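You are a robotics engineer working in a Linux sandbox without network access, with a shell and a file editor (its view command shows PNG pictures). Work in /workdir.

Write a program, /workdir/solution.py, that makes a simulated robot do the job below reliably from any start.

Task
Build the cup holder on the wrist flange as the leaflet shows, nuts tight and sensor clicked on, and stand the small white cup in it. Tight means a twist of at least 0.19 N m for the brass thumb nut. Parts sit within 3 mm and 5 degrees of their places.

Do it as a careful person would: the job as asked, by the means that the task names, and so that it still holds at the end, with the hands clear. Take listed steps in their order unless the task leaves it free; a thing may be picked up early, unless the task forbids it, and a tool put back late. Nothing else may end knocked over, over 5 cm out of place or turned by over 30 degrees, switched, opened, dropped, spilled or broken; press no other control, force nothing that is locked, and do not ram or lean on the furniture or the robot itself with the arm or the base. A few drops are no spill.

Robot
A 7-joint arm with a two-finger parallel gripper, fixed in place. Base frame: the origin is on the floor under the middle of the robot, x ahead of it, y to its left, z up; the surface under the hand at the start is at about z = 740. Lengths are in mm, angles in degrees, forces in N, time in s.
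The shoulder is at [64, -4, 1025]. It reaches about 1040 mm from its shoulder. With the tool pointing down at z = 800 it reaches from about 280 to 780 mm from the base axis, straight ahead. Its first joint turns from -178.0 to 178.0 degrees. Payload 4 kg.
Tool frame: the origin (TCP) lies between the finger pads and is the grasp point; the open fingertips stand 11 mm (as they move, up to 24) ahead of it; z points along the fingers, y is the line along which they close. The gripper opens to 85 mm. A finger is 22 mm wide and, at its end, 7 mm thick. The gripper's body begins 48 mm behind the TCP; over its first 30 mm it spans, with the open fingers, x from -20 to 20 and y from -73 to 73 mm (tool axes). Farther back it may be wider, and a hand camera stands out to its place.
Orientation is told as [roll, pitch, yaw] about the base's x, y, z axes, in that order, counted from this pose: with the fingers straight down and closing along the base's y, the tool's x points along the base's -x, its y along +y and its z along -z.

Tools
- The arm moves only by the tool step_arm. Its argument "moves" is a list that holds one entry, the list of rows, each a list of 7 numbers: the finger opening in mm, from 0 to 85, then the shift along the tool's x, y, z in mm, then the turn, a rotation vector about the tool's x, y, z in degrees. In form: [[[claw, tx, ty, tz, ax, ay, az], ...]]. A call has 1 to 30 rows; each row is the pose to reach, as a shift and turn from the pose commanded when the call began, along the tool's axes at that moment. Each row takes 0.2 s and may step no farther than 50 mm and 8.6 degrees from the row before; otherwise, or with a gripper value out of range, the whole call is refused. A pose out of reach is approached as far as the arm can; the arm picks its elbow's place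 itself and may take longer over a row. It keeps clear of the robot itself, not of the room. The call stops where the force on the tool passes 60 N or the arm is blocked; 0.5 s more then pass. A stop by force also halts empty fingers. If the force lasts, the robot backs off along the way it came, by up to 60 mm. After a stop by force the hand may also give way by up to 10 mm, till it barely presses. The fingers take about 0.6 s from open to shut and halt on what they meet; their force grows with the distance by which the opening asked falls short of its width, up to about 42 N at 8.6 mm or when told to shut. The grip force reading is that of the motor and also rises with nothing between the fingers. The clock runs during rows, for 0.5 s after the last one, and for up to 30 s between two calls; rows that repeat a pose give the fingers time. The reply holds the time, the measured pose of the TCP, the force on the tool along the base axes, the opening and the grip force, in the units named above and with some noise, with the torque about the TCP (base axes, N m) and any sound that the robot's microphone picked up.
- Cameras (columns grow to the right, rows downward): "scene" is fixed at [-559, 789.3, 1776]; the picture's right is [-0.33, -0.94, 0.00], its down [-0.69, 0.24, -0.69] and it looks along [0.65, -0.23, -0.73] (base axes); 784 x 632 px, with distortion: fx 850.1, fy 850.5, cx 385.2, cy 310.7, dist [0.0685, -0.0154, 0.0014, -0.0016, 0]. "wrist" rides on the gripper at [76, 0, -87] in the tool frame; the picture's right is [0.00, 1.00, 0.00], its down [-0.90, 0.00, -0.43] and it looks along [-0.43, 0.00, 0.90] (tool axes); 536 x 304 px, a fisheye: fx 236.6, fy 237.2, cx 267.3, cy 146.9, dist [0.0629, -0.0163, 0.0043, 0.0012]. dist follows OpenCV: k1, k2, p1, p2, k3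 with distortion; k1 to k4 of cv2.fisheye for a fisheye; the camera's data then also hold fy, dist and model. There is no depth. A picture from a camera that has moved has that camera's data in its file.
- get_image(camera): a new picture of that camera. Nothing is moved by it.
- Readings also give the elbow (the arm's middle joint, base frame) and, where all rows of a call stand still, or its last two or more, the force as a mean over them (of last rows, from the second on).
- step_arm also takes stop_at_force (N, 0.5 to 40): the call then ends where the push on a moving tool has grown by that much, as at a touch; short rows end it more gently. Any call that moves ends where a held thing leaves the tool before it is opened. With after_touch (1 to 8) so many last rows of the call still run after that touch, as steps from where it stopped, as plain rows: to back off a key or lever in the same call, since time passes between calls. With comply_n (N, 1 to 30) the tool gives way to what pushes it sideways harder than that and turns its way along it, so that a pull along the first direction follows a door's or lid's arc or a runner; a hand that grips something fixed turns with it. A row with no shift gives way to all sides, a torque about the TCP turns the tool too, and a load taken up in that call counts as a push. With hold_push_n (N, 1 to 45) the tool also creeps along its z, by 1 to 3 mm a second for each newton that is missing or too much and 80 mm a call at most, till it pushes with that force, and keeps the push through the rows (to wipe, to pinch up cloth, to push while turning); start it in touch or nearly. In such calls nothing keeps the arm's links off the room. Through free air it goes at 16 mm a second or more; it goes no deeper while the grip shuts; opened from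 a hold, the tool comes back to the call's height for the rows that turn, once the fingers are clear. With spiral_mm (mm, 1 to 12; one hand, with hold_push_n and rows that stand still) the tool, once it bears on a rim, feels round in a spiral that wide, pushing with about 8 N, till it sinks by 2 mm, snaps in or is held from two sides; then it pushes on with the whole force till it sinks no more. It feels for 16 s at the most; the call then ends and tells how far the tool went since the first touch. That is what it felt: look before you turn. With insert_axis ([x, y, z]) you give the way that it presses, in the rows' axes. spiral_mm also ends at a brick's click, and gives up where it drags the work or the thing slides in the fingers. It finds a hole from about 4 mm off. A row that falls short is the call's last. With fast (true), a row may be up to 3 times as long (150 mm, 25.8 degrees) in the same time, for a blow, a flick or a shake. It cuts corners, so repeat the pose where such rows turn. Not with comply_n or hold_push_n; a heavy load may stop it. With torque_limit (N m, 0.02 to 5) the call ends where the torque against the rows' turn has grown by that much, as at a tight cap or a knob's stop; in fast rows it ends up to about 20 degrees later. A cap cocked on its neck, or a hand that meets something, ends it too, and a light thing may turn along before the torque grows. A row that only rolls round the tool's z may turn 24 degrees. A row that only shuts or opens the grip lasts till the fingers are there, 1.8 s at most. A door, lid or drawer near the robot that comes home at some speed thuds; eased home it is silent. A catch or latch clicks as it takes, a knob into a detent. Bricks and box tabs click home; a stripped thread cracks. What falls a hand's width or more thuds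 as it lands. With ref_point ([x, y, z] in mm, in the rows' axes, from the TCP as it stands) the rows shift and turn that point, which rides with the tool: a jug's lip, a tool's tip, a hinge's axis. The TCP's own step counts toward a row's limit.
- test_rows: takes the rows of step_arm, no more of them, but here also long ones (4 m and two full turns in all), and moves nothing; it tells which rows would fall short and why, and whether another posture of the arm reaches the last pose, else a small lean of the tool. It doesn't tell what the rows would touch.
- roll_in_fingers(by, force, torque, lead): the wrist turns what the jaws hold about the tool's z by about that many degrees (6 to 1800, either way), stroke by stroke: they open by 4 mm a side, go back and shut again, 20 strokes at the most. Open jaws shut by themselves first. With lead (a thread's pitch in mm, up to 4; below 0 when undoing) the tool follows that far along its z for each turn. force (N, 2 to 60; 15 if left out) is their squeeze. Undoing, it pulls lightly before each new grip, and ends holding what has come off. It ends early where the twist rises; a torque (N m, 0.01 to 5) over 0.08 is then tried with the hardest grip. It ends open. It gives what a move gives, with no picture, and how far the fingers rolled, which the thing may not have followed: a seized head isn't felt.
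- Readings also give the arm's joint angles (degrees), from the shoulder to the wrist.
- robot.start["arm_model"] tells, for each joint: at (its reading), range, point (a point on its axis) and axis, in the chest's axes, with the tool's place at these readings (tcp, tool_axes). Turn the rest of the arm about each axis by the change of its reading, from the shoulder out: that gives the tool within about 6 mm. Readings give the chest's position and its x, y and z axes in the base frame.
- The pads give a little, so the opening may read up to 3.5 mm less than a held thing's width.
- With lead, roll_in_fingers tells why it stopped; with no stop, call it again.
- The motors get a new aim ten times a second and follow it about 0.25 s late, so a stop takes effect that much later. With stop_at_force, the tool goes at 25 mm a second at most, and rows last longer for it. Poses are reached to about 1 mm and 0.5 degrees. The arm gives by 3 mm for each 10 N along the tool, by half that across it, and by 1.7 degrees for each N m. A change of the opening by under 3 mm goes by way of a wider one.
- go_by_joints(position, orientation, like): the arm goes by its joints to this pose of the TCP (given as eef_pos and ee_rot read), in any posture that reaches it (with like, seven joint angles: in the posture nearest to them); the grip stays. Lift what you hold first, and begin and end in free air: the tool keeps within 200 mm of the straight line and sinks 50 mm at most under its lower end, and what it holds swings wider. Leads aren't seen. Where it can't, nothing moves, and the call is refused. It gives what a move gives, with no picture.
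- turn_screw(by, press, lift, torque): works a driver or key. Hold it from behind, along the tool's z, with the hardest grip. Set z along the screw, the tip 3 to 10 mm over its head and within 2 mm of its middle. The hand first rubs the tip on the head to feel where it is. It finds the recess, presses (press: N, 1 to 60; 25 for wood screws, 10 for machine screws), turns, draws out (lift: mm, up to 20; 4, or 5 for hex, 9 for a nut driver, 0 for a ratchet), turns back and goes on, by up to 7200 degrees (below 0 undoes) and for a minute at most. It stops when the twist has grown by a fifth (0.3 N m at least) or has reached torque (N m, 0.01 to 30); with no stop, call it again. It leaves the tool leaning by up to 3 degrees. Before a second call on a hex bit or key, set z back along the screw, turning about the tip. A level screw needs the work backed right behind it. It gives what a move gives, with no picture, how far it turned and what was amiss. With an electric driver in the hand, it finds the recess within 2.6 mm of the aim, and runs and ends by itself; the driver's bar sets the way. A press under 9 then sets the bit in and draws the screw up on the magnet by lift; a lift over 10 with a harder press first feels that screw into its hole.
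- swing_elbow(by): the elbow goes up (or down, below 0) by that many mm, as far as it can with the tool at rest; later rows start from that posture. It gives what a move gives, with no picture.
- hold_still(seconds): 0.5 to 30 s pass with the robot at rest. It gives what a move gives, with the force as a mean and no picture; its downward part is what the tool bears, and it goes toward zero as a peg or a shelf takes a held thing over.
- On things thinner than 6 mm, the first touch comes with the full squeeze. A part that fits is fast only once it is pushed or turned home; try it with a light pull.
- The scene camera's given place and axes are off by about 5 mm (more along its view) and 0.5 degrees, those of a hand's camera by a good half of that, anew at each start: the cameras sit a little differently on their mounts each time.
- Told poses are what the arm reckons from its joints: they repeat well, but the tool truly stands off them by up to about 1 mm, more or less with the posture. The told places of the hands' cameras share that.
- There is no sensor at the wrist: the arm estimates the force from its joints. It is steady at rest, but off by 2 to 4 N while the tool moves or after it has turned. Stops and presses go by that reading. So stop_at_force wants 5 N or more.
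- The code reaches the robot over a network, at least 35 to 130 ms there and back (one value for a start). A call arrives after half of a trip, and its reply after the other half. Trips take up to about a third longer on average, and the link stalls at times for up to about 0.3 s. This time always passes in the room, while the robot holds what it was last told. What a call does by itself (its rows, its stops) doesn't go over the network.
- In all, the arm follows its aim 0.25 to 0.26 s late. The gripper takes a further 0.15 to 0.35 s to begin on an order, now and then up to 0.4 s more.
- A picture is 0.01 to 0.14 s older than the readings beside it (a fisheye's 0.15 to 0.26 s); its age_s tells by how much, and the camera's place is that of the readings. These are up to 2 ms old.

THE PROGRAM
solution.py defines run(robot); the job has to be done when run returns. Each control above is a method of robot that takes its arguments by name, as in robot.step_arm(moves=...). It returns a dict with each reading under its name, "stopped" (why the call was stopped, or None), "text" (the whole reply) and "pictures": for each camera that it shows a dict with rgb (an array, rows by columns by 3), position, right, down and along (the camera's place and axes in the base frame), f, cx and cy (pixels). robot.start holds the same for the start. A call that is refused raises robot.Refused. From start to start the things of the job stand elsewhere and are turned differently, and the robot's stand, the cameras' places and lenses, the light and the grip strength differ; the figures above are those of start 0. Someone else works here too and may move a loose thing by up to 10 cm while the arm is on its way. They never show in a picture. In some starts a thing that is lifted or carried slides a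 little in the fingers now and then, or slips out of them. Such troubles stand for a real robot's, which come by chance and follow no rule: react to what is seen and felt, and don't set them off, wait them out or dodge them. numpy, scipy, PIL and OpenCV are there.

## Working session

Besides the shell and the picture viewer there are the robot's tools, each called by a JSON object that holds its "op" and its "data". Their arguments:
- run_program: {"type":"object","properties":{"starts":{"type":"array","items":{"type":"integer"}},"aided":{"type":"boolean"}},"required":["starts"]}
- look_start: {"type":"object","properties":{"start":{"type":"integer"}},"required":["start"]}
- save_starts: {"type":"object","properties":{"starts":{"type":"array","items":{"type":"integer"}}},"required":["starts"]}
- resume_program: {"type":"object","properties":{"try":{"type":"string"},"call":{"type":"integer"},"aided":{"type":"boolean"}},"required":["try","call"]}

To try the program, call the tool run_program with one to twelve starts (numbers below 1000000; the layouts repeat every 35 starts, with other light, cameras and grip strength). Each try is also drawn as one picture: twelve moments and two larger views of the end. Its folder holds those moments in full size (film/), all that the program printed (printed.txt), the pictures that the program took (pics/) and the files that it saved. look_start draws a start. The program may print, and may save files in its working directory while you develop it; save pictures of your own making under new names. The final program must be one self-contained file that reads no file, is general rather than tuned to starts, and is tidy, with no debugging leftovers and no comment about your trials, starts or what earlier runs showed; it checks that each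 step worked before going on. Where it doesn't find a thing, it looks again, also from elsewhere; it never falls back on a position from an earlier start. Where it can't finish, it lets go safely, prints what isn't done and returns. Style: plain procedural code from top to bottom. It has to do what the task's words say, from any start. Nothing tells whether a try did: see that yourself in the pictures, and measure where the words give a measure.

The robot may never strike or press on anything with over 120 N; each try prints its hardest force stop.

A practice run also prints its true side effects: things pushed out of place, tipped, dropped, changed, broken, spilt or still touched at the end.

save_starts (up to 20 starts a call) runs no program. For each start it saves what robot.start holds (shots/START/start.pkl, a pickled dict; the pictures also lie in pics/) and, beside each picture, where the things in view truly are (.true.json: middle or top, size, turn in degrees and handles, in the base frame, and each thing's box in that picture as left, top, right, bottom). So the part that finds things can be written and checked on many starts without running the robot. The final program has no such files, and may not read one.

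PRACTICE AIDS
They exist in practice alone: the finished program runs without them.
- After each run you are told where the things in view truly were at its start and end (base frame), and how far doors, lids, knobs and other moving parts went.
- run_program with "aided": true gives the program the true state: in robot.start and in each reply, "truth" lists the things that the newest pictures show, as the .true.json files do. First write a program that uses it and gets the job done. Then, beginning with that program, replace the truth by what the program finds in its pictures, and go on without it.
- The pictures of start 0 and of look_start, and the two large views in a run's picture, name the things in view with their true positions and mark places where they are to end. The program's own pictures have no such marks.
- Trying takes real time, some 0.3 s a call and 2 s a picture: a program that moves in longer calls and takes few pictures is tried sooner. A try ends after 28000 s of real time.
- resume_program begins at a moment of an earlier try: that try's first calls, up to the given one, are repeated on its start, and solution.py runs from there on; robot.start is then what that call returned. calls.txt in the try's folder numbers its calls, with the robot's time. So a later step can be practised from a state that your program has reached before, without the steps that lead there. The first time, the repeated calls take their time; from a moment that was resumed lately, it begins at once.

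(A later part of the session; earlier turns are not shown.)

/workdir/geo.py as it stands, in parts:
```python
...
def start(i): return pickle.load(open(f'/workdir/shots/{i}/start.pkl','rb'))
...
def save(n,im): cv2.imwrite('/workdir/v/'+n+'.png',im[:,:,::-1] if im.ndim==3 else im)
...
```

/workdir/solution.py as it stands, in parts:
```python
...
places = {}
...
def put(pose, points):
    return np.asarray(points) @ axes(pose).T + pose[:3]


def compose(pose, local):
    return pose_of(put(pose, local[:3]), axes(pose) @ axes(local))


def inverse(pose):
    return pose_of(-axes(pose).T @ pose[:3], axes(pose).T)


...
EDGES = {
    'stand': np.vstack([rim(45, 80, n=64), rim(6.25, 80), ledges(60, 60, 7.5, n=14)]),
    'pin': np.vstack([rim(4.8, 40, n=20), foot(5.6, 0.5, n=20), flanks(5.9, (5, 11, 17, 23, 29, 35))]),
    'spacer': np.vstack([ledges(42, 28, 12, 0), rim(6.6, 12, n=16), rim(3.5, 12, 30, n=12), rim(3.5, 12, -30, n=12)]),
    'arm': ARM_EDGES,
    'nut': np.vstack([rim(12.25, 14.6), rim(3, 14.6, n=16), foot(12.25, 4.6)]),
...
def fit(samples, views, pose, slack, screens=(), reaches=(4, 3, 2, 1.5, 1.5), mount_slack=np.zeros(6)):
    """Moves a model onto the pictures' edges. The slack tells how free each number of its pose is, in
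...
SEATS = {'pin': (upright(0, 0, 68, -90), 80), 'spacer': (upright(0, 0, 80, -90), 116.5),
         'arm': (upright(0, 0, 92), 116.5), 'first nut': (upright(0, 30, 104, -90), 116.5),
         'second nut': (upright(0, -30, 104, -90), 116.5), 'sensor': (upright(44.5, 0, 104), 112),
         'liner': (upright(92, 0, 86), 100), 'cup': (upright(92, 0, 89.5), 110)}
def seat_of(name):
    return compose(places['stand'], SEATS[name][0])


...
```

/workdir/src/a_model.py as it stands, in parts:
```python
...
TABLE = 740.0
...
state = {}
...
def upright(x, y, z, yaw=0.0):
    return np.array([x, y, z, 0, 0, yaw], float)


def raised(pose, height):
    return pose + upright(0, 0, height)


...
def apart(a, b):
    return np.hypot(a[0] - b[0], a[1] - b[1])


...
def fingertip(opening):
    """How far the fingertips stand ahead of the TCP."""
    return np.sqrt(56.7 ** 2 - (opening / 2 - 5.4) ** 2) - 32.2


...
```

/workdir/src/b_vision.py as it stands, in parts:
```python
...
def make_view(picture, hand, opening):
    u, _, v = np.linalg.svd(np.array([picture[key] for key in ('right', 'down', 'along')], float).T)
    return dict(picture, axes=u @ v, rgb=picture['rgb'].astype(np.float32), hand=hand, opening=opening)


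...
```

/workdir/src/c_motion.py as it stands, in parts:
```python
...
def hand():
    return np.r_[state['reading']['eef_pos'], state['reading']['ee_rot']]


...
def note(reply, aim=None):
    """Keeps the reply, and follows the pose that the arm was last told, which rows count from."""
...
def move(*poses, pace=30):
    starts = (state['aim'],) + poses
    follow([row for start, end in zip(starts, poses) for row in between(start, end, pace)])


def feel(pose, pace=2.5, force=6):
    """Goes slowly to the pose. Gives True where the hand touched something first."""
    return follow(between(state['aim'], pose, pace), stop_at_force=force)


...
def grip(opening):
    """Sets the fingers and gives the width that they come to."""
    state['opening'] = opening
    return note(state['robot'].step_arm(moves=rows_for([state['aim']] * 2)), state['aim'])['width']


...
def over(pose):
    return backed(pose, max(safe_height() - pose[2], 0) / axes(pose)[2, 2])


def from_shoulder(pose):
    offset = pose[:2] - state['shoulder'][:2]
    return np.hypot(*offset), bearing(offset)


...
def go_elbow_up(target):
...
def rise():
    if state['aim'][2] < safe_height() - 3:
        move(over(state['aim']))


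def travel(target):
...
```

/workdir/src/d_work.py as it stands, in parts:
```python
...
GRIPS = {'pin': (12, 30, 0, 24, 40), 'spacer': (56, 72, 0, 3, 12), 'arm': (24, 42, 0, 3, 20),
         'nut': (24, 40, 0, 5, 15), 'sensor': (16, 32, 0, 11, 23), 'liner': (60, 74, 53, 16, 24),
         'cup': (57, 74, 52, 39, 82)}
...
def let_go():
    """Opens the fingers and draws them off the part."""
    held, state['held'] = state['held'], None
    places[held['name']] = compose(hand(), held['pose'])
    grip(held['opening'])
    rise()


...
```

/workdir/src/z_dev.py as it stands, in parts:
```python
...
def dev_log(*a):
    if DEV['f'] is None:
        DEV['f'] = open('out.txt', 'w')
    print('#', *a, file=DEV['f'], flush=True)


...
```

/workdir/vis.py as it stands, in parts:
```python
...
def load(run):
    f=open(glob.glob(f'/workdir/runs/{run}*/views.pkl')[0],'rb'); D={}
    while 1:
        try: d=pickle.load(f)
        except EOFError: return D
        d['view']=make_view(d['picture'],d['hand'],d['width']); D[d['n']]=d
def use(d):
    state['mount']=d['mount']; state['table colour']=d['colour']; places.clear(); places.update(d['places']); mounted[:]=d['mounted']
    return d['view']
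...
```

```bash
cd /workdir && cat > summ.py <<'E'
import sys,re,glob
for d in sorted(glob.glob('runs/%s*'%sys.argv[1])):
    print('==',d); line=''; held=[]
    def flush():
        global line,held
        if line:
            h=[]
            for x in held:
                if not h or max(abs(a-b) for a,b in zip(x,h[-1]))>2.2: h.append(x)
            print(line,'|',' -> '.join('(%.0f,%.0f,%.0f t%d)'%tuple(x) for x in h) if len(h)>1 else '')
        line='';held=[]
    num=lambda s:[float(x) for x in re.findall(r'-?\d+\.?\d*',s)]
    for l in open(d+'/out.txt'):
        if l.startswith('# held'): flush(); line=l.split("'")[3].split()[-1][:4].ljust(4)+' w'+l.split("'width': ")[1].split(',')[0]
        elif l.startswith('# in hand free'): v=num(l); line+=' free x%.1f z%.1f p%.0f %.2f'%(v[0],v[2],v[4],v[6])
        elif l.startswith('# in hand'): v=num(l); line+=' ih %.1f %.1f %.2f'%(v[0],v[1],v[6])
        elif l.startswith('# short'): v=num(l); line+=' %s %.1f'%('SPIRAL' if 'spiral' in l else 'short',v[2])
        elif l.startswith('# on seat'): v=num(l); line+=' seat %.1f %.1f y%.1f %.2f %.2f'%(v[0],v[1],v[5],v[6],v[7])
        elif l.startswith('# twists'): v=num(l.split(']')[0]); line+=' tw n%d m%.2f %s'%(len(v),sum(v[-6:])/6,l.split('] ')[1].strip())
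        elif l.startswith('# rolled') and 'None' not in l: line+=' roll'+l[l.index('['):].strip()+('' if 'rose to the torque asked' in l else l[8:60])
        elif l.startswith('# put down'): line+=' PUT'
        elif l.startswith('# TROUBLE'): line+=' !!'+l[10:-1]
        if 'HELD' in l: held.append(num(l.split('HELD')[1]))
    flush()
E
python summ.py 017 | cut -c1-190
```

```text
== runs/017_start12
sens w16.0 PUT | 
pin  w12.0 ih -2.7 -0.0 0.44 free x-1.6 z-1.6 p-3 0.59 !!the pin has shifted in the fingers PUT | (0,0,-29 t1) -> (1,0,-35 t0)
pin  w12.0 ih 0.5 0.1 0.78 free x-1.5 z-0.7 p4 0.67 short -0.1 seat -0.2 -0.3 y0.0 0.74 0.84 | 
spac w56.0 ih -0.0 0.2 0.91 free x-0.4 z0.5 p0 0.94 short 0.0 seat 0.1 0.2 y0.2 0.86 1.19 | 
arm  w24.0 ih -0.1 -0.0 0.92 free x-0.1 z0.0 p-0 0.92 short -0.0 seat 0.4 0.2 y0.6 0.92 0.67 | 
nut  w24.5 ih 0.5 -0.1 0.93 free x-0.3 z1.1 p-0 0.95 short 0.1 roll[(-29.0, 851.0)] tw n6 m0.23 [(-33.0, 851.0)] seat -0.7 -0.5 y0.0 0.88 0.91 | 
nut  w24.8 ih 0.6 0.1 0.95 free x-0.2 z1.2 p-0 1.00 short -0.3 roll[(80.0, 851.0)] tw n12 m-0.07 [(75.0, 851.0)] roll[(75.0, 851.0)] tw n6 m0.21 [(74.0, 851.0)] seat -0.5 -0.6 y0.0 0.90 1.03
sens w16.0 ih 0.1 0.1 0.50 free x-0.4 z0.0 p2 0.94 short -0.2 seat 0.2 0.6 y0.0 0.89 0.99 | 
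line w59.5 ih 0.2 0.3 0.78 free x-0.6 z1.1 p0 0.96 short -0.2 seat -0.0 0.7 y0.0 0.99 0.99 | 
cup  w55.2 ih 0.0 0.1 0.60 free x0.0 z-1.8 p3 0.55 short -0.7 seat 0.1 0.2 y0.0 0.90 0.93 | 
== runs/017_start15
nut  w24.8 PUT | 
pin  w12.0 ih -0.1 0.1 0.53 free x-0.0 z-0.5 p0 0.59 short 0.1 seat -0.1 -0.3 y0.0 0.79 0.84 !!the hand cannot get at the spacer !!the hand cannot get at the spacer !!the hand cannot get at 
== runs/017_start19
sens w16.0 PUT | 
pin  w12.1 ih -0.7 0.0 0.65 free x-0.2 z-0.8 p0 0.59 short 0.0 seat -0.1 -0.3 y0.0 0.77 0.89 | 
spac w56.0 ih 0.6 -0.2 0.77 free x0.5 z-0.1 p-0 0.75 short -0.2 seat 0.5 0.4 y0.1 0.72 1.14 | 
arm  w56.0 PUT | 
arm  w23.9 ih 0.1 0.6 0.82 free x-0.1 z0.6 p-0 0.88 short -0.1 seat 0.1 0.6 y-0.1 0.91 0.75 | (6,-0,-17 t0) -> (4,0,-17 t0)
nut  w23.9 ih 0.6 -0.0 0.93 free x0.1 z0.8 p0 0.95 short 0.2 roll[(68.0, 851.0)] tw n6 m0.29 [(67.0, 851.0)] seat 0.0 -0.6 y0.0 0.83 0.88 | 
nut  w24.8 ih 0.1 -0.2 0.98 free x-0.5 z0.8 p0 0.98 short 10.2 SPIRAL -1.9 roll[(15.0, 851.0)] it turns too hard, or the strokes slip, at about 0. tw n6 m0.27 [(14.0, 851.0)] seat 0.0 -0.7 y
sens w16.0 ih 1.0 0.1 0.62 free x0.6 z-0.1 p2 0.88 short -0.3 seat 0.3 0.3 y0.0 0.83 0.93 | 
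line w59.6 ih 0.7 0.4 0.85 free x0.0 z0.8 p0 0.90 short -0.5 seat 0.3 1.2 y0.0 1.00 1.00 | 
cup  w55.3 ih 0.3 0.2 0.73 free x-0.6 z-2.7 p4 0.58 short -0.9 seat 0.5 0.5 y0.0 0.77 1.04 | 
== runs/017_start27
sens w15.6 PUT | (0,-1,-24 t0) -> (0,1,-26 t0)
pin  w11.8 ih -0.8 -0.0 0.67 free x-0.8 z0.1 p-0 0.53 short 3.0 SPIRAL -0.1 !!the arm did not get through (None) !!the pin is not in sight !!the hand cannot get at the pin !!the hand cannot 
== runs/017_start28
cup  w54.7 PUT | 
sens w15.5 PUT | 
nut  w24.8 PUT | 
pin  w11.5 ih -0.1 0.0 0.53 free x-2.7 z-1.1 p6 0.61 short 0.0 seat -0.7 -0.9 y0.0 0.72 0.88 | 
spac w56.2 !!the spacer slipped out of the fingers | (-1,1,-17 t0) -> (-1,1,-139 t0)
spac w56.2 ih 0.3 0.7 0.75 free x0.5 z-0.3 p0 0.76 short 0.2 seat 0.4 -0.2 y0.0 0.72 1.16 | 
arm  w56.2 PUT | (-26,-49,-26 t0) -> (-27,-49,-29 t3)
arm  w24.1 ih -0.3 0.3 0.47 free x0.7 z-1.9 p-2 0.99 short 2.0 SPIRAL -0.4 seat 0.5 0.2 y-0.1 0.93 0.71 | 
nut  w24.1 ih 0.5 0.3 0.91 free x-0.1 z0.9 p-0 0.98 short -0.1 roll[(-118.0, 851.0)] tw n6 m0.16 [(-122.0, 851.0)] seat 0.3 -0.3 y0.0 0.88 0.99 | 
nut  w24.8 ih 0.7 0.3 0.95 free x0.3 z0.5 p0 1.00 short 0.1 roll[(-95.0, 851.0)] tw n12 m-0.05 [(-101.0, 851.0)] roll[(-104.0, 851.0)] tw n12 m-0.11 [(-105.0, 851.0)] roll[(-106.0, 851.0)] t
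sens w15.5 ih 0.3 0.1 0.75 free x-0.2 z-0.1 p2 0.94 short 0.3 seat 0.6 -0.2 y0.0 0.97 1.00 | 
line w58.7 ih -1.0 0.3 0.52 free x-0.6 z-1.2 p0 0.95 short 2.2 SPIRAL -1.1 !!the arm did not get through (None) !!the hand cannot get at the liner !!the hand cannot get at the liner !!the ha
== runs/017_start3
pin  w11.9 ih -0.2 0.1 0.47 free x-0.5 z-0.9 p2 0.62 short 0.0 seat -0.3 -0.1 y0.0 0.69 0.90 | 
spac w58.5 PUT | (4,2,-26 t0) -> (4,1,-26 t40) -> (3,2,-26 t1)
spac w56.1 ih -0.0 0.4 0.74 free x0.0 z-0.1 p0 0.71 short -0.1 seat 0.8 -0.0 y0.3 0.73 1.10 | 
arm  w24.1 !!the arm slipped out of the fingers | (-6,-0,-20 t0) -> (16,-1,-166 t0)
arm  w56.1 PUT | 
arm  w24.1 ih 1.1 0.0 0.86 free x0.9 z0.5 p-0 0.89 short -0.2 seat 0.8 -0.1 y-0.1 0.89 0.69 | 
nut  w24.8 ih -0.4 0.3 0.95 free x-0.4 z0.0 p0 0.95 short 0.0 roll[(-81.0, 851.0)] tw n6 m0.17 [(-88.0, 851.0)] seat -0.1 -0.3 y0.0 0.88 0.95 | 
nut  w24.5 ih 0.2 0.4 0.95 free x0.2 z-0.1 p1 0.93 short -0.2 roll[(55.0, 851.0)] tw n6 m0.33 [(50.0, 851.0)] seat -0.1 -0.1 y0.0 0.95 1.06 | 
sens w15.6 ih 1.1 0.1 0.69 free x0.7 z0.1 p2 0.94 short 0.1 seat 0.7 -0.1 y0.0 0.89 0.99 | 
line w58.8 ih 1.2 0.2 0.87 free x0.4 z0.9 p0 0.91 short -0.2 seat 1.1 0.6 y0.0 0.98 1.00 | 
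cup  w54.7 ih 1.0 -0.0 0.37 free x-1.0 z-2.5 p5 0.47 short 2.0 SPIRAL -18.9 seat 0.5 -2.1 y0.0 0.67 1.00 | (2,-0,-18 t0) -> (1,-0,-22 t1) -> (1,-0,0 t0)
== runs/017_start31
nut  w24.8 PUT | 
pin  w12.0 ih -0.2 0.2 0.59 free x-0.5 z-0.8 p2 0.41 short -0.2 seat -0.2 -0.1 y0.0 0.74 0.90 | 
spac w56.0 PUT | 
spac w56.0 ih 0.7 0.6 0.78 free x0.5 z0.3 p1 0.86 short -0.0 seat 0.7 -0.5 y0.2 0.76 1.15 | 
arm  w24.0 ih -0.0 0.1 0.94 free x0.0 z0.1 p-0 0.95 short 0.0 seat 0.9 0.1 y0.0 0.85 0.74 | 
nut  w24.4 ih 0.9 0.4 0.93 free x0.3 z0.8 p0 0.98 short 0.0 roll[(99.0, 851.0)] tw n6 m0.13 [(98.0, 851.0)] seat -0.3 -0.3 y0.0 0.88 1.03 | 
nut  w24.8 ih 0.5 0.1 0.93 free x0.2 z0.6 p0 0.95 short 0.0 roll[(-148.0, 851.0)] tw n12 m0.09 [(-150.0, 851.0)] roll[(-157.0, 851.0)] tw n12 m-0.00 [(-158.0, 851.0)] roll[(-159.0, 851.0)] t
sens w16.0 ih 1.2 0.0 0.88 free x0.5 z0.4 p2 1.00 short 0.0 seat 0.9 0.4 y0.0 0.89 1.00 | 
line w59.6 PUT | 
line w59.6 ih 1.8 0.1 0.90 free x1.1 z1.1 p0 0.96 short 11.9 SPIRAL 7.6 !!the liner does not go onto its seat PUT | (1,0,-23 t0) -> (2,-1,-23 t8) -> (2,-0,-21 t19) -> (1,0,-21 t1)
line w59.6 ih 0.7 0.1 0.90 free x0.2 z0.8 p-0 0.94 short -0.1 seat 0.9 0.2 y0.0 0.99 0.98 | 
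cup  w54.8 PUT | 
cup  w54.8 ih -1.2 0.0 0.37 free x-0.1 z-2.5 p4 0.53 short -0.7 seat 0.8 -0.4 y0.0 0.96 1.06 | 
== runs/017_start8
pin  w12.1 ih 0.3 -0.0 0.76 free x-0.5 z-0.5 p2 0.83 short -0.3 seat -0.9 -0.1 y0.0 0.69 0.91 | 
spac w56.1 ih 0.2 -0.1 0.85 free x-0.1 z0.3 p-0 0.70 short -0.1 seat -0.2 -0.2 y0.1 0.82 1.08 | 
arm  w56.1 PUT | 
arm  w24.0 ih -0.1 -0.6 0.78 free x-0.1 z0.5 p-1 0.94 short 0.1 seat -0.6 0.4 y0.2 0.88 0.76 | 
nut  w24.0 ih -0.1 0.0 0.93 free x-0.7 z1.0 p-0 0.98 short 0.2 roll[(-123.0, 851.0)] tw n6 m0.25 [(-139.0, 851.0)] seat -0.1 -0.3 y0.0 0.90 0.87 | 
nut  w24.0 ih 0.2 0.0 0.86 free x-0.5 z1.2 p-0 0.93 short -0.2 roll[(-138.0, 851.0)] tw n6 m0.25 [(-140.0, 851.0)] seat -0.4 -0.1 y0.0 0.97 1.06 | 
sens w16.1 ih 0.5 -0.1 0.44 free x-0.9 z0.7 p3 0.88 short -0.1 seat -0.4 -0.1 y0.0 0.89 0.90 | 
line w58.7 ih 0.7 -0.4 0.57 free x-0.5 z1.4 p-0 0.94 short -0.1 seat -0.6 0.3 y0.0 0.98 1.00 | 
cup  w54.8 ih 1.3 0.1 0.47 free x-0.8 z-1.9 p3 0.50 short -0.5 seat 1.3 1.2 y0.0 0.42 1.28 seat -0.7 1.0 y0.0 1.00 1.40 | 
```

```bash
cd /workdir && grep -h 'too hard' runs/017_start19/out.txt | head -1 | cut -c100-500; cat > t17.py <<'E'
from vis import *
ims=[]
for run,kinds in (('017_start31',('liner','cup')),('017_start3/',('liner','cup'))):
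    D=load(run.rstrip('/')+('' if not run.endswith('/') else '')) if not run.endswith('/') else None
    if D is None:
        import pickle
        f=open('runs/017_start3/views.pkl','rb'); D={}
        while 1:
            try: d=pickle.load(f)
            except EOFError: break
            d['view']=make_view(d['picture'],d['hand'],d['width']); D[d['n']]=d
    for n,d in D.items():
        if d['held'] and d['held']['name'] in kinds and d['hand'][2]>840:
            v=use(d); im=v['rgb'].clip(0,255).astype(np.uint8)[60:304,120:416]; im=cv2.resize(im,None,fx=1.7,fy=1.7,interpolation=cv2.INTER_CUBIC)
            cv2.putText(im,'%s %d'%(run,n),(4,14),0,.5,(0,255,255),1); ims.append(im)
while len(ims)%3: ims.append(ims[0]*0)
geo.save('a',np.vstack([np.hstack(ims[i:i+3]) for i in range(0,len(ims),3)])) if 0 else cv2.imwrite('v/a.png',np.vstack([np.hstack(ims[i:i+3]) for i in range(0,len(ims),3)])[...,::-1])
E
sed -i "s#glob.glob(f'/workdir/runs/{run}\*/views.pkl')\[0\]#sorted(glob.glob(f'/workdir/runs/{run}*/views.pkl'),key=len)[0]#" vis.py; python t17.py
```

```text
 w 36.7 0.1 j [34, -160] ['fingers rolled: 320.0', 'strokes: 4', 'stopped: it turns too hard, or the strokes slip, at about 0.26 N m'] it turns too hard, or the strokes slip, at about 0.26 N m 
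```

View /workdir/v/a.png

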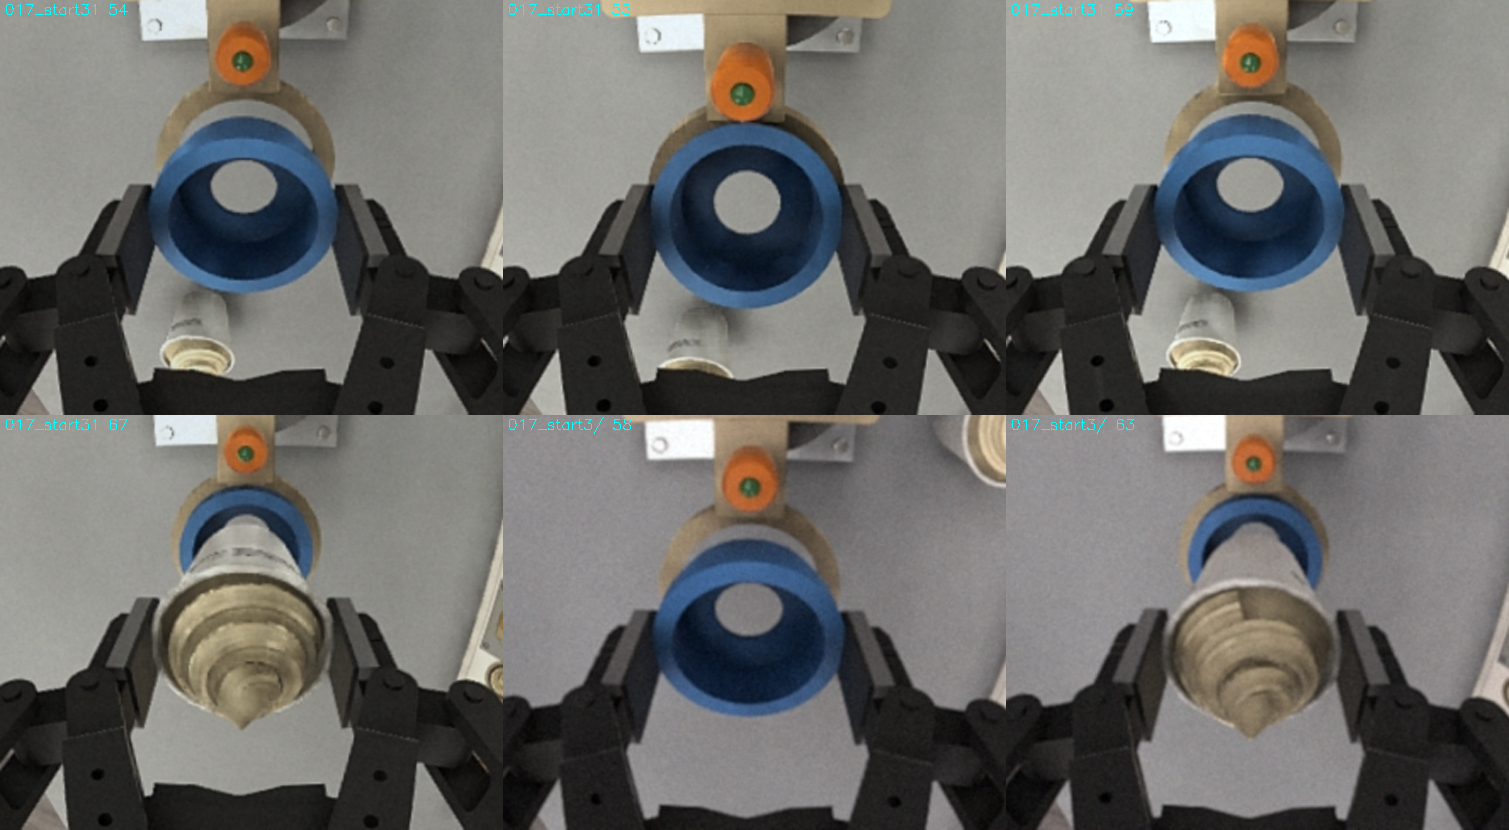

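```bash
cd /workdir && grep -h -o "liner.\{0,80\}" runs/00[5-9]*/solution.py runs/010*/solution.py | head -8; cat > t18.py <<'E'
from vis import *
for run in ('014','017_start31','017_start3','017_start12','017_start19','017_start28','017_start8'):
    D=load(run)
    for n,d in D.items():
        if d['held'] and d['held']['name'] in ('liner','sensor','cup') and d['hand'][2]>840:
            v=use(d); name=d['held']['name']; exp=compose(d['hand'],d['held']['pose']); places[name]=exp
            arm0=seat_of('arm')
            scr=[name]+[m for m in mounted if m not in('arm','spacer')]
            arm,_,sh=fit(EDGES['arm'],[v],arm0,(1,1,1,0,0,1),scr)
            arm2,_,sh2=fit(EDGES['arm'],[v],arm0,(1,1,0,0,0,1),scr)
            part,_,sp=fit(EDGES[name],[v],exp,(2,.5,2,0,0,0))
            x=SEATS[name][0][0]
            loc=lambda p: put(inverse(arm0),p)-[x,0,0]
            print(run,n,name,'seat',loc(put(arm,[x,0,0])),round(sh,2),'zfix',loc(put(arm2,[x,0,0]))[:2],'part',loc(part[:3])[:2],round(part[2]-exp[2],1),round(sp,2),'REL',(loc(part[:3])-loc(put(arm,[x,0,0])))[:2])
E
python t18.py
```

```text
liner',795)):
liner','nut'): z=850 if y!=-45 or n!='sensor' else z
liner'); go([*p,920],-45,0,80); p,_=where('liner');fine([*p,756+tip(60)],-45,n=1); pi
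liner')
014 52 sensor seat [-0.39  0.93  0.3 ] 0.83 zfix [-0.37  0.98] part [-0.54  0.56] 1.3 0.82 REL [-0.15 -0.37]
014 57 liner seat [-0.65  0.17  0.27] 0.96 zfix [-0.6   0.18] part [0.08 0.27] 0.3 0.94 REL [0.73 0.09]
014 61 liner seat [-0.44  0.29  0.36] 0.96 zfix [-0.35  0.3 ] part [-0.54  0.54] 0.9 0.92 REL [-0.1   0.25]
014 66 cup seat [-0.6   0.16 -0.15] 0.81 zfix [-0.62  0.14] part [1.46 0.56] -2.5 0.55 REL [2.06 0.4 ]
017_start31 46 sensor seat [-0.13  0.8   0.27] 0.91 zfix [-0.1   0.78] part [0.13 0.04] 1.3 0.88 REL [ 0.25 -0.76]
017_start31 54 liner seat [0.41 0.72 0.41] 0.93 zfix [0.49 0.72] part [1.58 0.33] 1.1 0.97 REL [ 1.17 -0.39]
017_start31 55 liner seat [0.08 0.83 0.42] 1.0 zfix [0.14 0.79] part [-4.84  1.07] -0.2 0.29 REL [-4.92  0.24]
017_start31 59 liner seat [0.2  0.78 0.29] 0.91 zfix [0.25 0.79] part [0.01 0.03] 0.9 0.94 REL [-0.19 -0.75]
017_start31 67 cup seat [ 0.42  0.87 -0.14] 0.9 zfix [0.41 0.86] part [ 2.16 -0.05] -2.7 0.53 REL [ 1.74 -0.92]
017_start3 53 sensor seat [0.12 0.42 0.45] 0.86 zfix [0.33 0.4 ] part [0.42 0.18] 0.9 0.76 REL [ 0.3  -0.24]
017_start3 58 liner seat [0.41 0.36 0.19] 0.89 zfix [0.47 0.38] part [0.54 0.29] 0.7 0.9 REL [ 0.12 -0.08]
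017_start3 63 cup seat [ 0.3   0.43 -0.1 ] 0.85 zfix [0.28 0.44] part [ 2.55 -0.14] -3.3 0.57 REL [ 2.26 -0.57]
017_start12 51 sensor seat [-1.26 -0.32 -0.09] 0.59 zfix [-1.22 -0.3 ] part [-0.23  0.56] 1.0 0.56 REL [1.03 0.88]
017_start12 56 liner seat [-0.3   1.3  -0.06] 0.9 zfix [-0.32  1.31] part [-0.29  0.27] 1.0 0.96 REL [ 0.01 -1.03]
017_start12 61 cup seat [-0.61  1.39  0.19] 0.89 zfix [-0.57  1.4 ] part [ 0.98 -0.32] -1.9 0.53 REL [ 1.6  -1.71]
017_start19 46 sensor seat [-0.56  0.38  0.42] 0.86 zfix [-0.5   0.35] part [0.87 0.22] 0.9 0.69 REL [ 1.44 -0.16]
017_start19 51 liner seat [-0.2   0.41 -0.1 ] 0.94 zfix [-0.22  0.41] part [-0.05  0.53] 0.7 0.88 REL [0.15 0.12]
017_start19 56 cup seat [-0.36  0.12  0.05] 0.91 zfix [-0.36  0.13] part [1.19 0.78] -2.6 0.55 REL [1.55 0.66]
017_start28 63 sensor seat [-0.16  0.93  0.14] 0.91 zfix [-0.12  0.91] part [-0.44  0.61] 1.0 0.81 REL [-0.29 -0.32]
017_start28 68 liner seat [0.14 0.66 0.29] 0.84 zfix [0.21 0.67] part [-0.06  0.15] -1.5 0.97 REL [-0.2  -0.51]
017_start8 46 sensor seat [-0.59 -0.37  0.32] 0.91 zfix [-0.55 -0.51] part [-0.82  0.23] 1.7 0.69 REL [-0.23  0.6 ]
017_start8 51 liner seat [-0.49 -0.43  0.42] 0.78 zfix [-0.39 -0.44] part [-1.08 -1.01] 1.4 0.93 REL [-0.58 -0.58]
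017_start8 56 cup seat [-0.54 -0.3   0.19] 0.94 zfix [-0.53 -0.28] part [ 3.59 -0.05] -3.6 0.37 REL [4.14 0.25]
```

```bash
cd /workdir && cat src/a_model.py src/b_vision.py src/c_motion.py src/d_work.py src/z_dev.py > solution.py; cat >> solution.py <<'E'


def run(robot):
    model = robot.start['arm_model']
    state.update(robot=robot, opening=85, held=None, mount=np.zeros(6), shoulder=np.add(robot.start['chest position'], model['point'][1]))
    note(robot.start)
    def things():
        return state['reading']['truth']
    def gap(t):
        return min(apart(t['centre'], o['centre']) - max(o['size'][:2]) / 2 for o in things() if o is not t and o['name'] != 'leaflet')
    blk = [t for t in things() if 'block' in t['name']]
    stand = put(upright(*blk[0]['centre'], blk[0]['yaw']), [160, 160, 0]) if blk else np.array([400, 450, 0])
    first = True
    for cycle in range(14):
        cands = [t for t in things() if t['name'].split()[-1] in ('pin', 'sensor', 'nut', 'liner', 'cup') and t['tilt'] < 3
                 and 300 < from_shoulder(np.array(t['centre']))[0] < 660 and apart(t['centre'], stand) > 125 and gap(t) > 45 + t['size'][0] / 2
                 and t['centre'][2] < 790 and from_shoulder(np.array(t['centre']))[1] < 92]
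        if not cands:
            return print('none')
        t = cands[cycle % len(cands)]
        kind = t['name'].split()[-1]
        width, opening, hold, height, _ = GRIPS[kind]
        pose = upright(*t['centre'][:2], TABLE + height + fingertip(width), from_shoulder(np.array(t['centre']))[1] + 180)
        state['opening'] = opening
        try:
            if first:
                go_elbow_up(raised(over(pose), 60)); first = False
            travel(over(pose)); move(raised(pose, 30)); feel(pose, pace=4)
            if abs(grip(hold if kind == 'cup' else 0) - width + 1) > 3.5:
                print('missed', kind); grip(opening); rise(); continue
            state['held'] = dict(name=kind, pose=compose(inverse(hand()), upright(*t['centre'][:2], TABLE, pose[5])), width=state['reading']['width'], opening=opening)
            dev_log('held', state['held'])
            move(raised(state['aim'], 6), over(raised(state['aim'], 6)), pace=20)
            top = state['aim']
            travel(upright(*stand[:2], top[2], -135)); travel(top)
            move(raised(pose, 20)); feel(raised(pose, -4), pace=2); let_go()
        except Trouble as trouble:
            at = hand()
            note(robot.hold_still(seconds=2))
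            now = min([o for o in things() if o['name'] == t['name']] or [t], key=lambda o: apart(o['centre'], at))
            print('cycle', cycle, trouble, 'from', t['centre'], 'hand', at[:3], 'now', now['centre'], 'tilt', now['tilt'])
            state['held'] = None
            state['opening'] = 60
            rise()
E
python -m py_compile solution.py
```

```text
(no output)
```

{"op": "run_program", "data": {"starts": [3,28,2,4,5,7,9,11,13,14,16,17], "aided": true}}

```text
start 3: the program ran to its end; ended at 145 s after 90 calls; force stops 0; side effects: none; picture: runs/018_start3/film.png
truly, at the start (base frame, mm): brass centring pin middle [-9.0, 636.0, 760.0], turned 20.0 degrees; black spacer plate middle [-142.0, 711.0, 746.0], turned 119.0 degrees; beige ring arm middle [83.0, 743.0, 750.0], turned 103.0 degrees; blue ring liner middle [155.0, 402.0, 752.0], turned 130.0 degrees; small white vanilla cup middle [353.0, 607.0, 781.0], turned 66.0 degrees; brass thumb nut middle [358.0, 406.0, 747.0], turned -9.0 degrees; brass thumb nut middle [476.0, 213.0, 747.0], turned 70.0 degrees; orange cup sensor middle [137.0, 525.0, 751.0], turned -98.0 degrees; steel pin block middle [14.0, 537.0, 748.0], turned -45.0 degrees
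truly, at the end (base frame, mm): brass centring pin middle [-9.0, 636.0, 760.0], turned 20.0 degrees; black spacer plate middle [-142.0, 711.0, 746.0], turned 119.0 degrees; beige ring arm middle [83.0, 743.0, 750.0], turned 103.0 degrees; blue ring liner middle [153.0, 444.0, 752.0], turned 127.0 degrees; small white vanilla cup middle [353.0, 607.0, 781.0], turned 66.0 degrees; brass thumb nut middle [305.0, 443.0, 747.0], turned 123.0 degrees; brass thumb nut middle [470.0, 314.0, 747.0], turned -16.0 degrees; orange cup sensor middle [137.0, 525.0, 751.0], turned -98.0 degrees; steel pin block middle [14.0, 537.0, 748.0], turned -45.0 degrees
cycle 0 the liner slipped out of the fingers from [155.0, 402.0, 752.0] hand [155.  402.9 887.2] now [160.0, 401.0, 752.0] tilt 0
cycle 1 the nut slipped out of the fingers from [358.0, 406.0, 747.0] hand [357.6 406.3 917.7] now [305.0, 443.0, 747.0] tilt 180
cycle 3 the nut slipped out of the fingers from [476.0, 213.0, 747.0] hand [321.4 475.8 925.1] now [305.0, 443.0, 747.0] tilt 180
cycle 6 the liner slipped out of the fingers from [161.0, 402.0, 752.0] hand [240.7 537.3 930.1] now [153.0, 443.0, 752.0] tilt 0
none

start 28: the program ran to its end; ended at 222 s after 131 calls; force stops 0; side effects: none; picture: runs/018_start28/film.png
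truly, at the start (base frame, mm): brass centring pin middle [143.0, 667.0, 760.0], turned 106.0 degrees; black spacer plate middle [45.0, 640.0, 746.0], turned 113.0 degrees; beige ring arm middle [234.0, 775.0, 750.0], turned -176.0 degrees; blue ring liner middle [224.0, 491.0, 752.0], turned 21.0 degrees; small white vanilla cup middle [422.0, 448.0, 781.0], turned -128.0 degrees; brass thumb nut middle [344.0, 470.0, 747.0], turned -71.0 degrees; brass thumb nut middle [548.0, 419.0, 747.0], turned -91.0 degrees; orange cup sensor middle [426.0, 596.0, 751.0], turned 118.0 degrees; steel pin block middle [156.0, 537.0, 748.0], turned -45.0 degrees
truly, at the end (base frame, mm): brass centring pin middle [143.0, 667.0, 760.0], turned 106.0 degrees; black spacer plate middle [45.0, 640.0, 746.0], turned 113.0 degrees; beige ring arm middle [234.0, 775.0, 750.0], turned -176.0 degrees; blue ring liner middle [233.0, 488.0, 752.0], turned 15.0 degrees; small white vanilla cup middle [422.0, 448.0, 781.0], turned -128.0 degrees; brass thumb nut middle [344.0, 470.0, 747.0], turned -71.0 degrees; brass thumb nut middle [622.0, 293.0, 747.0], turned 10.0 degrees; orange cup sensor middle [426.0, 596.0, 751.0], turned 118.0 degrees; steel pin block middle [156.0, 537.0, 748.0], turned -45.0 degrees; leaflet middle [584.0, 752.0, 873.0], turned -42.0 degrees
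missed nut
cycle 6 the liner slipped out of the fingers from [225.0, 491.0, 752.0] hand [225.6 490.5 925.4] now [230.0, 489.0, 752.0] tilt 0
cycle 9 the nut slipped out of the fingers from [592.0, 340.0, 747.0] hand [592.  340.5 907.8] now [622.0, 293.0, 747.0] tilt 180
cycle 10 the liner slipped out of the fingers from [231.0, 489.0, 752.0] hand [231.7 490.  877.4] now [233.0, 488.0, 752.0] tilt 0
none

start 2: the program ran to its end; ended at 296 s after 190 calls; force stops 0; side effects: none; picture: runs/018_start2/film.png
truly, at the start (base frame, mm): brass centring pin middle [360.0, 172.0, 760.0], turned -179.0 degrees; black spacer plate middle [377.0, 590.0, 746.0], turned 123.0 degrees; beige ring arm middle [187.0, 637.0, 750.0], turned -116.0 degrees; blue ring liner middle [220.0, 399.0, 752.0], turned -14.0 degrees; small white vanilla cup middle [452.0, 410.0, 781.0], turned 1.0 degrees; brass thumb nut middle [467.0, 294.0, 747.0], turned -36.0 degrees; brass thumb nut middle [613.0, 280.0, 747.0], turned 152.0 degrees; orange cup sensor middle [355.0, 285.0, 751.0], turned 15.0 degrees
truly, at the end (base frame, mm): brass centring pin middle [362.0, 171.0, 760.0], turned -179.0 degrees; black spacer plate middle [377.0, 590.0, 746.0], turned 123.0 degrees; beige ring arm middle [187.0, 637.0, 750.0], turned -116.0 degrees; blue ring liner middle [221.0, 399.0, 752.0], turned -14.0 degrees; small white vanilla cup middle [452.0, 410.0, 781.0], turned 1.0 degrees; brass thumb nut middle [470.0, 291.0, 747.0], turned -39.0 degrees; brass thumb nut middle [551.0, 258.0, 747.0], turned 147.0 degrees; orange cup sensor middle [356.0, 285.0, 751.0], turned 15.0 degrees; leaflet middle [583.0, 656.0, 873.0], turned -51.0 degrees; steel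 pin block middle [156.0, 467.0, 748.0], turned -45.0 degrees
missed nut

start 4: the program ran to its end; ended at 291 s after 192 calls; force stops 0; side effects: none; picture: runs/018_start4/film.png
truly, at the start (base frame, mm): brass centring pin middle [247.0, 519.0, 760.0], turned 128.0 degrees; black spacer plate middle [135.0, 648.0, 746.0], turned -136.0 degrees; beige ring arm middle [249.0, 734.0, 750.0], turned -158.0 degrees; blue ring liner middle [289.0, 474.0, 752.0], turned 38.0 degrees; small white vanilla cup middle [427.0, 312.0, 781.0], turned -174.0 degrees; brass thumb nut middle [479.0, 433.0, 747.0], turned 146.0 degrees; brass thumb nut middle [531.0, 495.0, 747.0], turned 122.0 degrees; orange cup sensor middle [457.0, 220.0, 751.0], turned -80.0 degrees; steel pin block middle [156.0, 537.0, 748.0], turned -45.0 degrees
truly, at the end (base frame, mm): brass centring pin middle [247.0, 519.0, 760.0], turned 128.0 degrees; black spacer plate middle [135.0, 648.0, 746.0], turned -136.0 degrees; beige ring arm middle [249.0, 734.0, 750.0], turned -158.0 degrees; blue ring liner middle [289.0, 474.0, 752.0], turned 38.0 degrees; small white vanilla cup middle [515.0, 277.0, 781.0], turned -176.0 degrees; brass thumb nut middle [479.0, 435.0, 747.0], turned 151.0 degrees; brass thumb nut middle [531.0, 495.0, 747.0], turned 122.0 degrees; orange cup sensor middle [457.0, 220.0, 751.0], turned -80.0 degrees; leaflet middle [640.0, 666.0, 873.0], turned -35.0 degrees; steel pin block middle [156.0, 537.0, 748.0], turned -45.0 degrees
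missed cup

start 5: the program ran to its end; ended at 331 s after 190 calls; force stops 0; side effects: none; picture: runs/018_start5/film.png
truly, at the start (base frame, mm): brass centring pin middle [103.0, 637.0, 760.0], turned 98.0 degrees; black spacer plate middle [295.0, 562.0, 746.0], turned -27.0 degrees; beige ring arm middle [168.0, 812.0, 750.0], turned 106.0 degrees; blue ring liner middle [511.0, 454.0, 752.0], turned 99.0 degrees; small white vanilla cup middle [636.0, 146.0, 781.0], turned 22.0 degrees; brass thumb nut middle [459.0, 145.0, 747.0], turned 79.0 degrees; brass thumb nut middle [280.0, 377.0, 747.0], turned 49.0 degrees; orange cup sensor middle [498.0, 338.0, 751.0], turned -130.0 degrees; steel pin block middle [156.0, 467.0, 748.0], turned -45.0 degrees
truly, at the end (base frame, mm): brass centring pin middle [103.0, 638.0, 760.0], turned 97.0 degrees; black spacer plate middle [295.0, 562.0, 746.0], turned -27.0 degrees; beige ring arm middle [168.0, 812.0, 750.0], turned 106.0 degrees; blue ring liner middle [510.0, 456.0, 752.0], turned 100.0 degrees; small white vanilla cup middle [636.0, 147.0, 781.0], turned 22.0 degrees; brass thumb nut middle [480.0, 77.0, 747.0], turned 78.0 degrees; brass thumb nut middle [280.0, 378.0, 747.0], turned 48.0 degrees; orange cup sensor middle [497.0, 339.0, 751.0], turned -131.0 degrees; leaflet middle [593.0, 659.0, 873.0], turned -53.0 degrees; steel pin block middle [156.0, 467.0, 748.0], turned -45.0 degrees
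missed nut

start 7: the program ran to its end; ended at 365 s after 185 calls; force stops 0; side effects: none; picture: runs/018_start7/film.png
truly, at the start (base frame, mm): brass centring pin middle [92.0, 596.0, 760.0], turned -10.0 degrees; black spacer plate middle [230.0, 513.0, 746.0], turned -164.0 degrees; beige ring arm middle [237.0, 701.0, 750.0], turned -43.0 degrees; blue ring liner middle [448.0, 172.0, 752.0], turned -16.0 degrees; small white vanilla cup middle [467.0, 363.0, 781.0], turned -40.0 degrees; brass thumb nut middle [438.0, 541.0, 747.0], turned 165.0 degrees; brass thumb nut middle [371.0, 512.0, 747.0], turned 54.0 degrees; orange cup sensor middle [496.0, 302.0, 751.0], turned 72.0 degrees
truly, at the end (base frame, mm): brass centring pin middle [89.0, 596.0, 746.0], turned -88.0 degrees; black spacer plate middle [230.0, 513.0, 746.0], turned -164.0 degrees; beige ring arm middle [237.0, 701.0, 750.0], turned -43.0 degrees; blue ring liner middle [444.0, 173.0, 752.0], turned -10.0 degrees; small white vanilla cup middle [467.0, 363.0, 781.0], turned -40.0 degrees; brass thumb nut middle [438.0, 541.0, 747.0], turned 165.0 degrees; brass thumb nut middle [371.0, 512.0, 747.0], turned 54.0 degrees; orange cup sensor middle [496.0, 302.0, 751.0], turned 72.0 degrees; steel pin block middle [191.0, 431.0, 748.0], turned -45.0 degrees
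cycle 12 the pin slipped out of the fingers from [98.0, 596.0, 760.0] hand [ 98.1 596.8 914. ] now [89.0, 596.0, 746.0] tilt 90
cycle 13 the liner slipped out of the fingers from [451.0, 169.0, 752.0] hand [451.1 169.3 929.5] now [444.0, 173.0, 752.0] tilt 0

start 9: the program ran to its end; ended at 290 s after 180 calls; force stops 0; side effects: none; picture: runs/018_start9/film.png
truly, at the start (base frame, mm): brass centring pin middle [104.0, 651.0, 760.0], turned 156.0 degrees; black spacer plate middle [87.0, 535.0, 746.0], turned -130.0 degrees; beige ring arm middle [250.0, 587.0, 750.0], turned 143.0 degrees; blue ring liner middle [372.0, 165.0, 752.0], turned 32.0 degrees; small white vanilla cup middle [492.0, 361.0, 781.0], turned 91.0 degrees; brass thumb nut middle [263.0, 329.0, 747.0], turned 86.0 degrees; brass thumb nut middle [429.0, 495.0, 747.0], turned 52.0 degrees; orange cup sensor middle [147.0, 350.0, 751.0], turned -61.0 degrees; leaflet middle [507.0, 644.0, 873.0], turned -47.0 degrees
truly, at the end (base frame, mm): brass centring pin middle [218.0, 565.0, 746.0], turned -55.0 degrees; black spacer plate middle [87.0, 535.0, 746.0], turned -130.0 degrees; beige ring arm middle [251.0, 588.0, 750.0], turned 143.0 degrees; blue ring liner middle [400.0, 253.0, 752.0], turned 57.0 degrees; small white vanilla cup middle [469.0, 385.0, 766.0], turned 50.0 degrees; brass thumb nut middle [261.0, 329.0, 747.0], turned 83.0 degrees; brass thumb nut middle [429.0, 495.0, 747.0], turned 52.0 degrees; orange cup sensor middle [146.0, 350.0, 751.0], turned -62.0 degrees; steel pin block middle [120.0, 431.0, 748.0], turned -45.0 degrees; leaflet middle [507.0, 644.0, 873.0], turned -47.0 degrees
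cycle 5 the pin slipped out of the fingers from [104.0, 651.0, 760.0] hand [357.9 490.7 942.4] now [218.0, 565.0, 746.0] tilt 90
cycle 9 the cup slipped out of the fingers from [491.0, 360.0, 781.0] hand [491.  360.3 954.6] now [469.0, 385.0, 766.0] tilt 81
cycle 12 the liner slipped out of the fingers from [372.0, 165.0, 752.0] hand [408.3 384.5 930.4] now [400.0, 253.0, 752.0] tilt 0

start 11: the program ran to its end; ended at 336 s after 198 calls; force stops 0; side effects: none; picture: runs/018_start11/film.png
truly, at the start (base frame, mm): brass centring pin middle [331.0, 574.0, 760.0], turned -134.0 degrees; black spacer plate middle [-47.0, 533.0, 746.0], turned 51.0 degrees; beige ring arm middle [35.0, 825.0, 750.0], turned 112.0 degrees; blue ring liner middle [179.0, 471.0, 752.0], turned 147.0 degrees; small white vanilla cup middle [313.0, 282.0, 781.0], turned 110.0 degrees; brass thumb nut middle [275.0, 384.0, 747.0], turned -3.0 degrees; brass thumb nut middle [78.0, 423.0, 747.0], turned 161.0 degrees; orange cup sensor middle [624.0, 336.0, 751.0], turned 59.0 degrees; steel pin block middle [50.0, 502.0, 748.0], turned -45.0 degrees
truly, at the end (base frame, mm): brass centring pin middle [331.0, 574.0, 760.0], turned -134.0 degrees; black spacer plate middle [-47.0, 533.0, 746.0], turned 51.0 degrees; beige ring arm middle [35.0, 825.0, 750.0], turned 112.0 degrees; blue ring liner middle [179.0, 471.0, 752.0], turned 147.0 degrees; small white vanilla cup middle [313.0, 282.0, 781.0], turned 112.0 degrees; brass thumb nut middle [275.0, 384.0, 747.0], turned -3.0 degrees; orange cup sensor middle [622.0, 339.0, 751.0], turned 62.0 degrees; fitting carton middle [841.0, 403.0, 767.0], turned -40.0 degrees; leaflet middle [489.0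, 661.0, 873.0], turned -44.0 degrees

start 13: the program ran to its end; ended at 306 s after 191 calls; force stops 0; side effects: none; picture: runs/018_start13/film.png
truly, at the start (base frame, mm): brass centring pin middle [56.0, 708.0, 760.0], turned 85.0 degrees; black spacer plate middle [65.0, 572.0, 746.0], turned 140.0 degrees; beige ring arm middle [205.0, 679.0, 750.0], turned 37.0 degrees; blue ring liner middle [572.0, 336.0, 752.0], turned 80.0 degrees; small white vanilla cup middle [410.0, 424.0, 781.0], turned -108.0 degrees; brass thumb nut middle [221.0, 494.0, 747.0], turned 168.0 degrees; brass thumb nut middle [248.0, 330.0, 747.0], turned -1.0 degrees; orange cup sensor middle [503.0, 191.0, 751.0], turned 77.0 degrees; steel pin block middle [120.0, 502.0, 748.0], turned -45.0 degrees
truly, at the end (base frame, mm): brass centring pin middle [56.0, 708.0, 760.0], turned 85.0 degrees; black spacer plate middle [65.0, 572.0, 746.0], turned 140.0 degrees; beige ring arm middle [205.0, 679.0, 750.0], turned 37.0 degrees; blue ring liner middle [574.0, 336.0, 752.0], turned 79.0 degrees; small white vanilla cup middle [410.0, 424.0, 781.0], turned -108.0 degrees; brass thumb nut middle [221.0, 495.0, 747.0], turned 168.0 degrees; brass thumb nut middle [321.0, 267.0, 747.0], turned -1.0 degrees; orange cup sensor middle [503.0, 189.0, 751.0], turned 78.0 degrees; steel pin block middle [120.0, 502.0, 748.0], turned -45.0 degrees; leaflet middle [653.0, 595.0, 873.0], turned -50.0 degrees
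missed nut

start 14: the program ran to its end; ended at 290 s after 190 calls; force stops 0; side effects: none; picture: runs/018_start14/film.png
truly, at the start (base frame, mm): brass centring pin middle [212.0, 374.0, 760.0], turned -50.0 degrees; black spacer plate middle [187.0, 587.0, 746.0], turned -66.0 degrees; beige ring arm middle [269.0, 675.0, 750.0], turned 132.0 degrees; blue ring liner middle [485.0, 487.0, 752.0], turned -147.0 degrees; small white vanilla cup middle [323.0, 336.0, 781.0], turned 23.0 degrees; brass thumb nut middle [352.0, 262.0, 747.0], turned 140.0 degrees; brass thumb nut middle [252.0, 510.0, 747.0], turned -89.0 degrees; orange cup sensor middle [260.0, 449.0, 751.0], turned -3.0 degrees; steel pin block middle [120.0, 502.0, 748.0], turned -45.0 degrees
truly, at the end (base frame, mm): brass centring pin middle [209.0, 378.0, 760.0], turned -51.0 degrees; black spacer plate middle [187.0, 587.0, 746.0], turned -66.0 degrees; beige ring arm middle [269.0, 675.0, 750.0], turned 132.0 degrees; blue ring liner middle [481.0, 518.0, 769.0], turned 154.0 degrees; small white vanilla cup middle [323.0, 336.0, 781.0], turned 23.0 degrees; brass thumb nut middle [352.0, 262.0, 747.0], turned 140.0 degrees; brass thumb nut middle [252.0, 510.0, 747.0], turned -89.0 degrees; orange cup sensor middle [260.0, 449.0, 751.0], turned -3.0 degrees; steel pin block middle [120.0, 502.0, 748.0], turned -45.0 degrees
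missed liner

start 16: the program ran to its end; ended at 323 s after 197 calls; force stops 0; side effects: none; picture: runs/018_start16/film.png
truly, at the start (base frame, mm): brass centring pin middle [254.0, 741.0, 760.0], turned 113.0 degrees; black spacer plate middle [5.0, 526.0, 746.0], turned -135.0 degrees; beige ring arm middle [262.0, 586.0, 750.0], turned 34.0 degrees; blue ring liner middle [384.0, 183.0, 752.0], turned 79.0 degrees; small white vanilla cup middle [491.0, 249.0, 781.0], turned -65.0 degrees; brass thumb nut middle [280.0, 376.0, 747.0], turned -135.0 degrees; brass thumb nut middle [492.0, 90.0, 747.0], turned -121.0 degrees; orange cup sensor middle [411.0, 261.0, 751.0], turned -64.0 degrees; steel pin block middle [120.0, 431.0, 748.0], turned -45.0 degrees; leaflet middle [521.0, 672.0, 873.0], turned -46.0 degrees
truly, at the end (base frame, mm): brass centring pin middle [254.0, 741.0, 760.0], turned 113.0 degrees; black spacer plate middle [5.0, 526.0, 746.0], turned -135.0 degrees; beige ring arm middle [262.0, 586.0, 750.0], turned 34.0 degrees; blue ring liner middle [384.0, 183.0, 752.0], turned 79.0 degrees; small white vanilla cup middle [491.0, 249.0, 781.0], turned -65.0 degrees; brass thumb nut middle [280.0, 376.0, 747.0], turned -135.0 degrees; brass thumb nut middle [492.0, 78.0, 747.0], turned -123.0 degrees; orange cup sensor middle [411.0, 261.0, 751.0], turned -64.0 degrees

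start 17: the program ran to its end; ended at 287 s after 180 calls; force stops 0; side effects: none; picture: runs/018_start17/film.png
truly, at the start (base frame, mm): brass centring pin middle [141.0, 614.0, 760.0], turned -35.0 degrees; black spacer plate middle [54.0, 549.0, 746.0], turned 173.0 degrees; beige ring arm middle [315.0, 628.0, 750.0], turned -49.0 degrees; blue ring liner middle [300.0, 272.0, 752.0], turned 34.0 degrees; small white vanilla cup middle [490.0, 321.0, 781.0], turned -109.0 degrees; brass thumb nut middle [284.0, 518.0, 747.0], turned 122.0 degrees; brass thumb nut middle [610.0, 218.0, 747.0], turned -44.0 degrees; orange cup sensor middle [429.0, 393.0, 751.0], turned 74.0 degrees; steel pin block middle [120.0, 431.0, 748.0], turned -45.0 degrees; leaflet middle [641.0, 474.0, 873.0], turned -44.0 degrees
truly, at the end (base frame, mm): brass centring pin middle [194.0, 560.0, 746.0], turned -82.0 degrees; black spacer plate middle [54.0, 549.0, 746.0], turned 173.0 degrees; beige ring arm middle [315.0, 628.0, 750.0], turned -49.0 degrees; blue ring liner middle [301.0, 271.0, 752.0], turned 35.0 degrees; small white vanilla cup middle [492.0, 321.0, 781.0], turned -114.0 degrees; brass thumb nut middle [284.0, 518.0, 747.0], turned 122.0 degrees; brass thumb nut middle [626.0, 334.0, 747.0], turned 165.0 degrees; orange cup sensor middle [429.0, 393.0, 751.0], turned 74.0 degrees; leaflet middle [645.0, 477.0, 873.0], turned -44.0 degrees; steel pin block middle [120.0, 431.0, 748.0], turned -45.0 degrees
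cycle 3 the nut slipped out of the fingers from [610.0, 218.0, 747.0] hand [611.2 219.3 881.4] now [626.0, 333.0, 747.0] tilt 0
missed nut
cycle 8 the pin slipped out of the fingers from [142.0, 614.0, 760.0] hand [323.3 466.7 944.4] now [194.0, 560.0, 746.0] tilt 90
```

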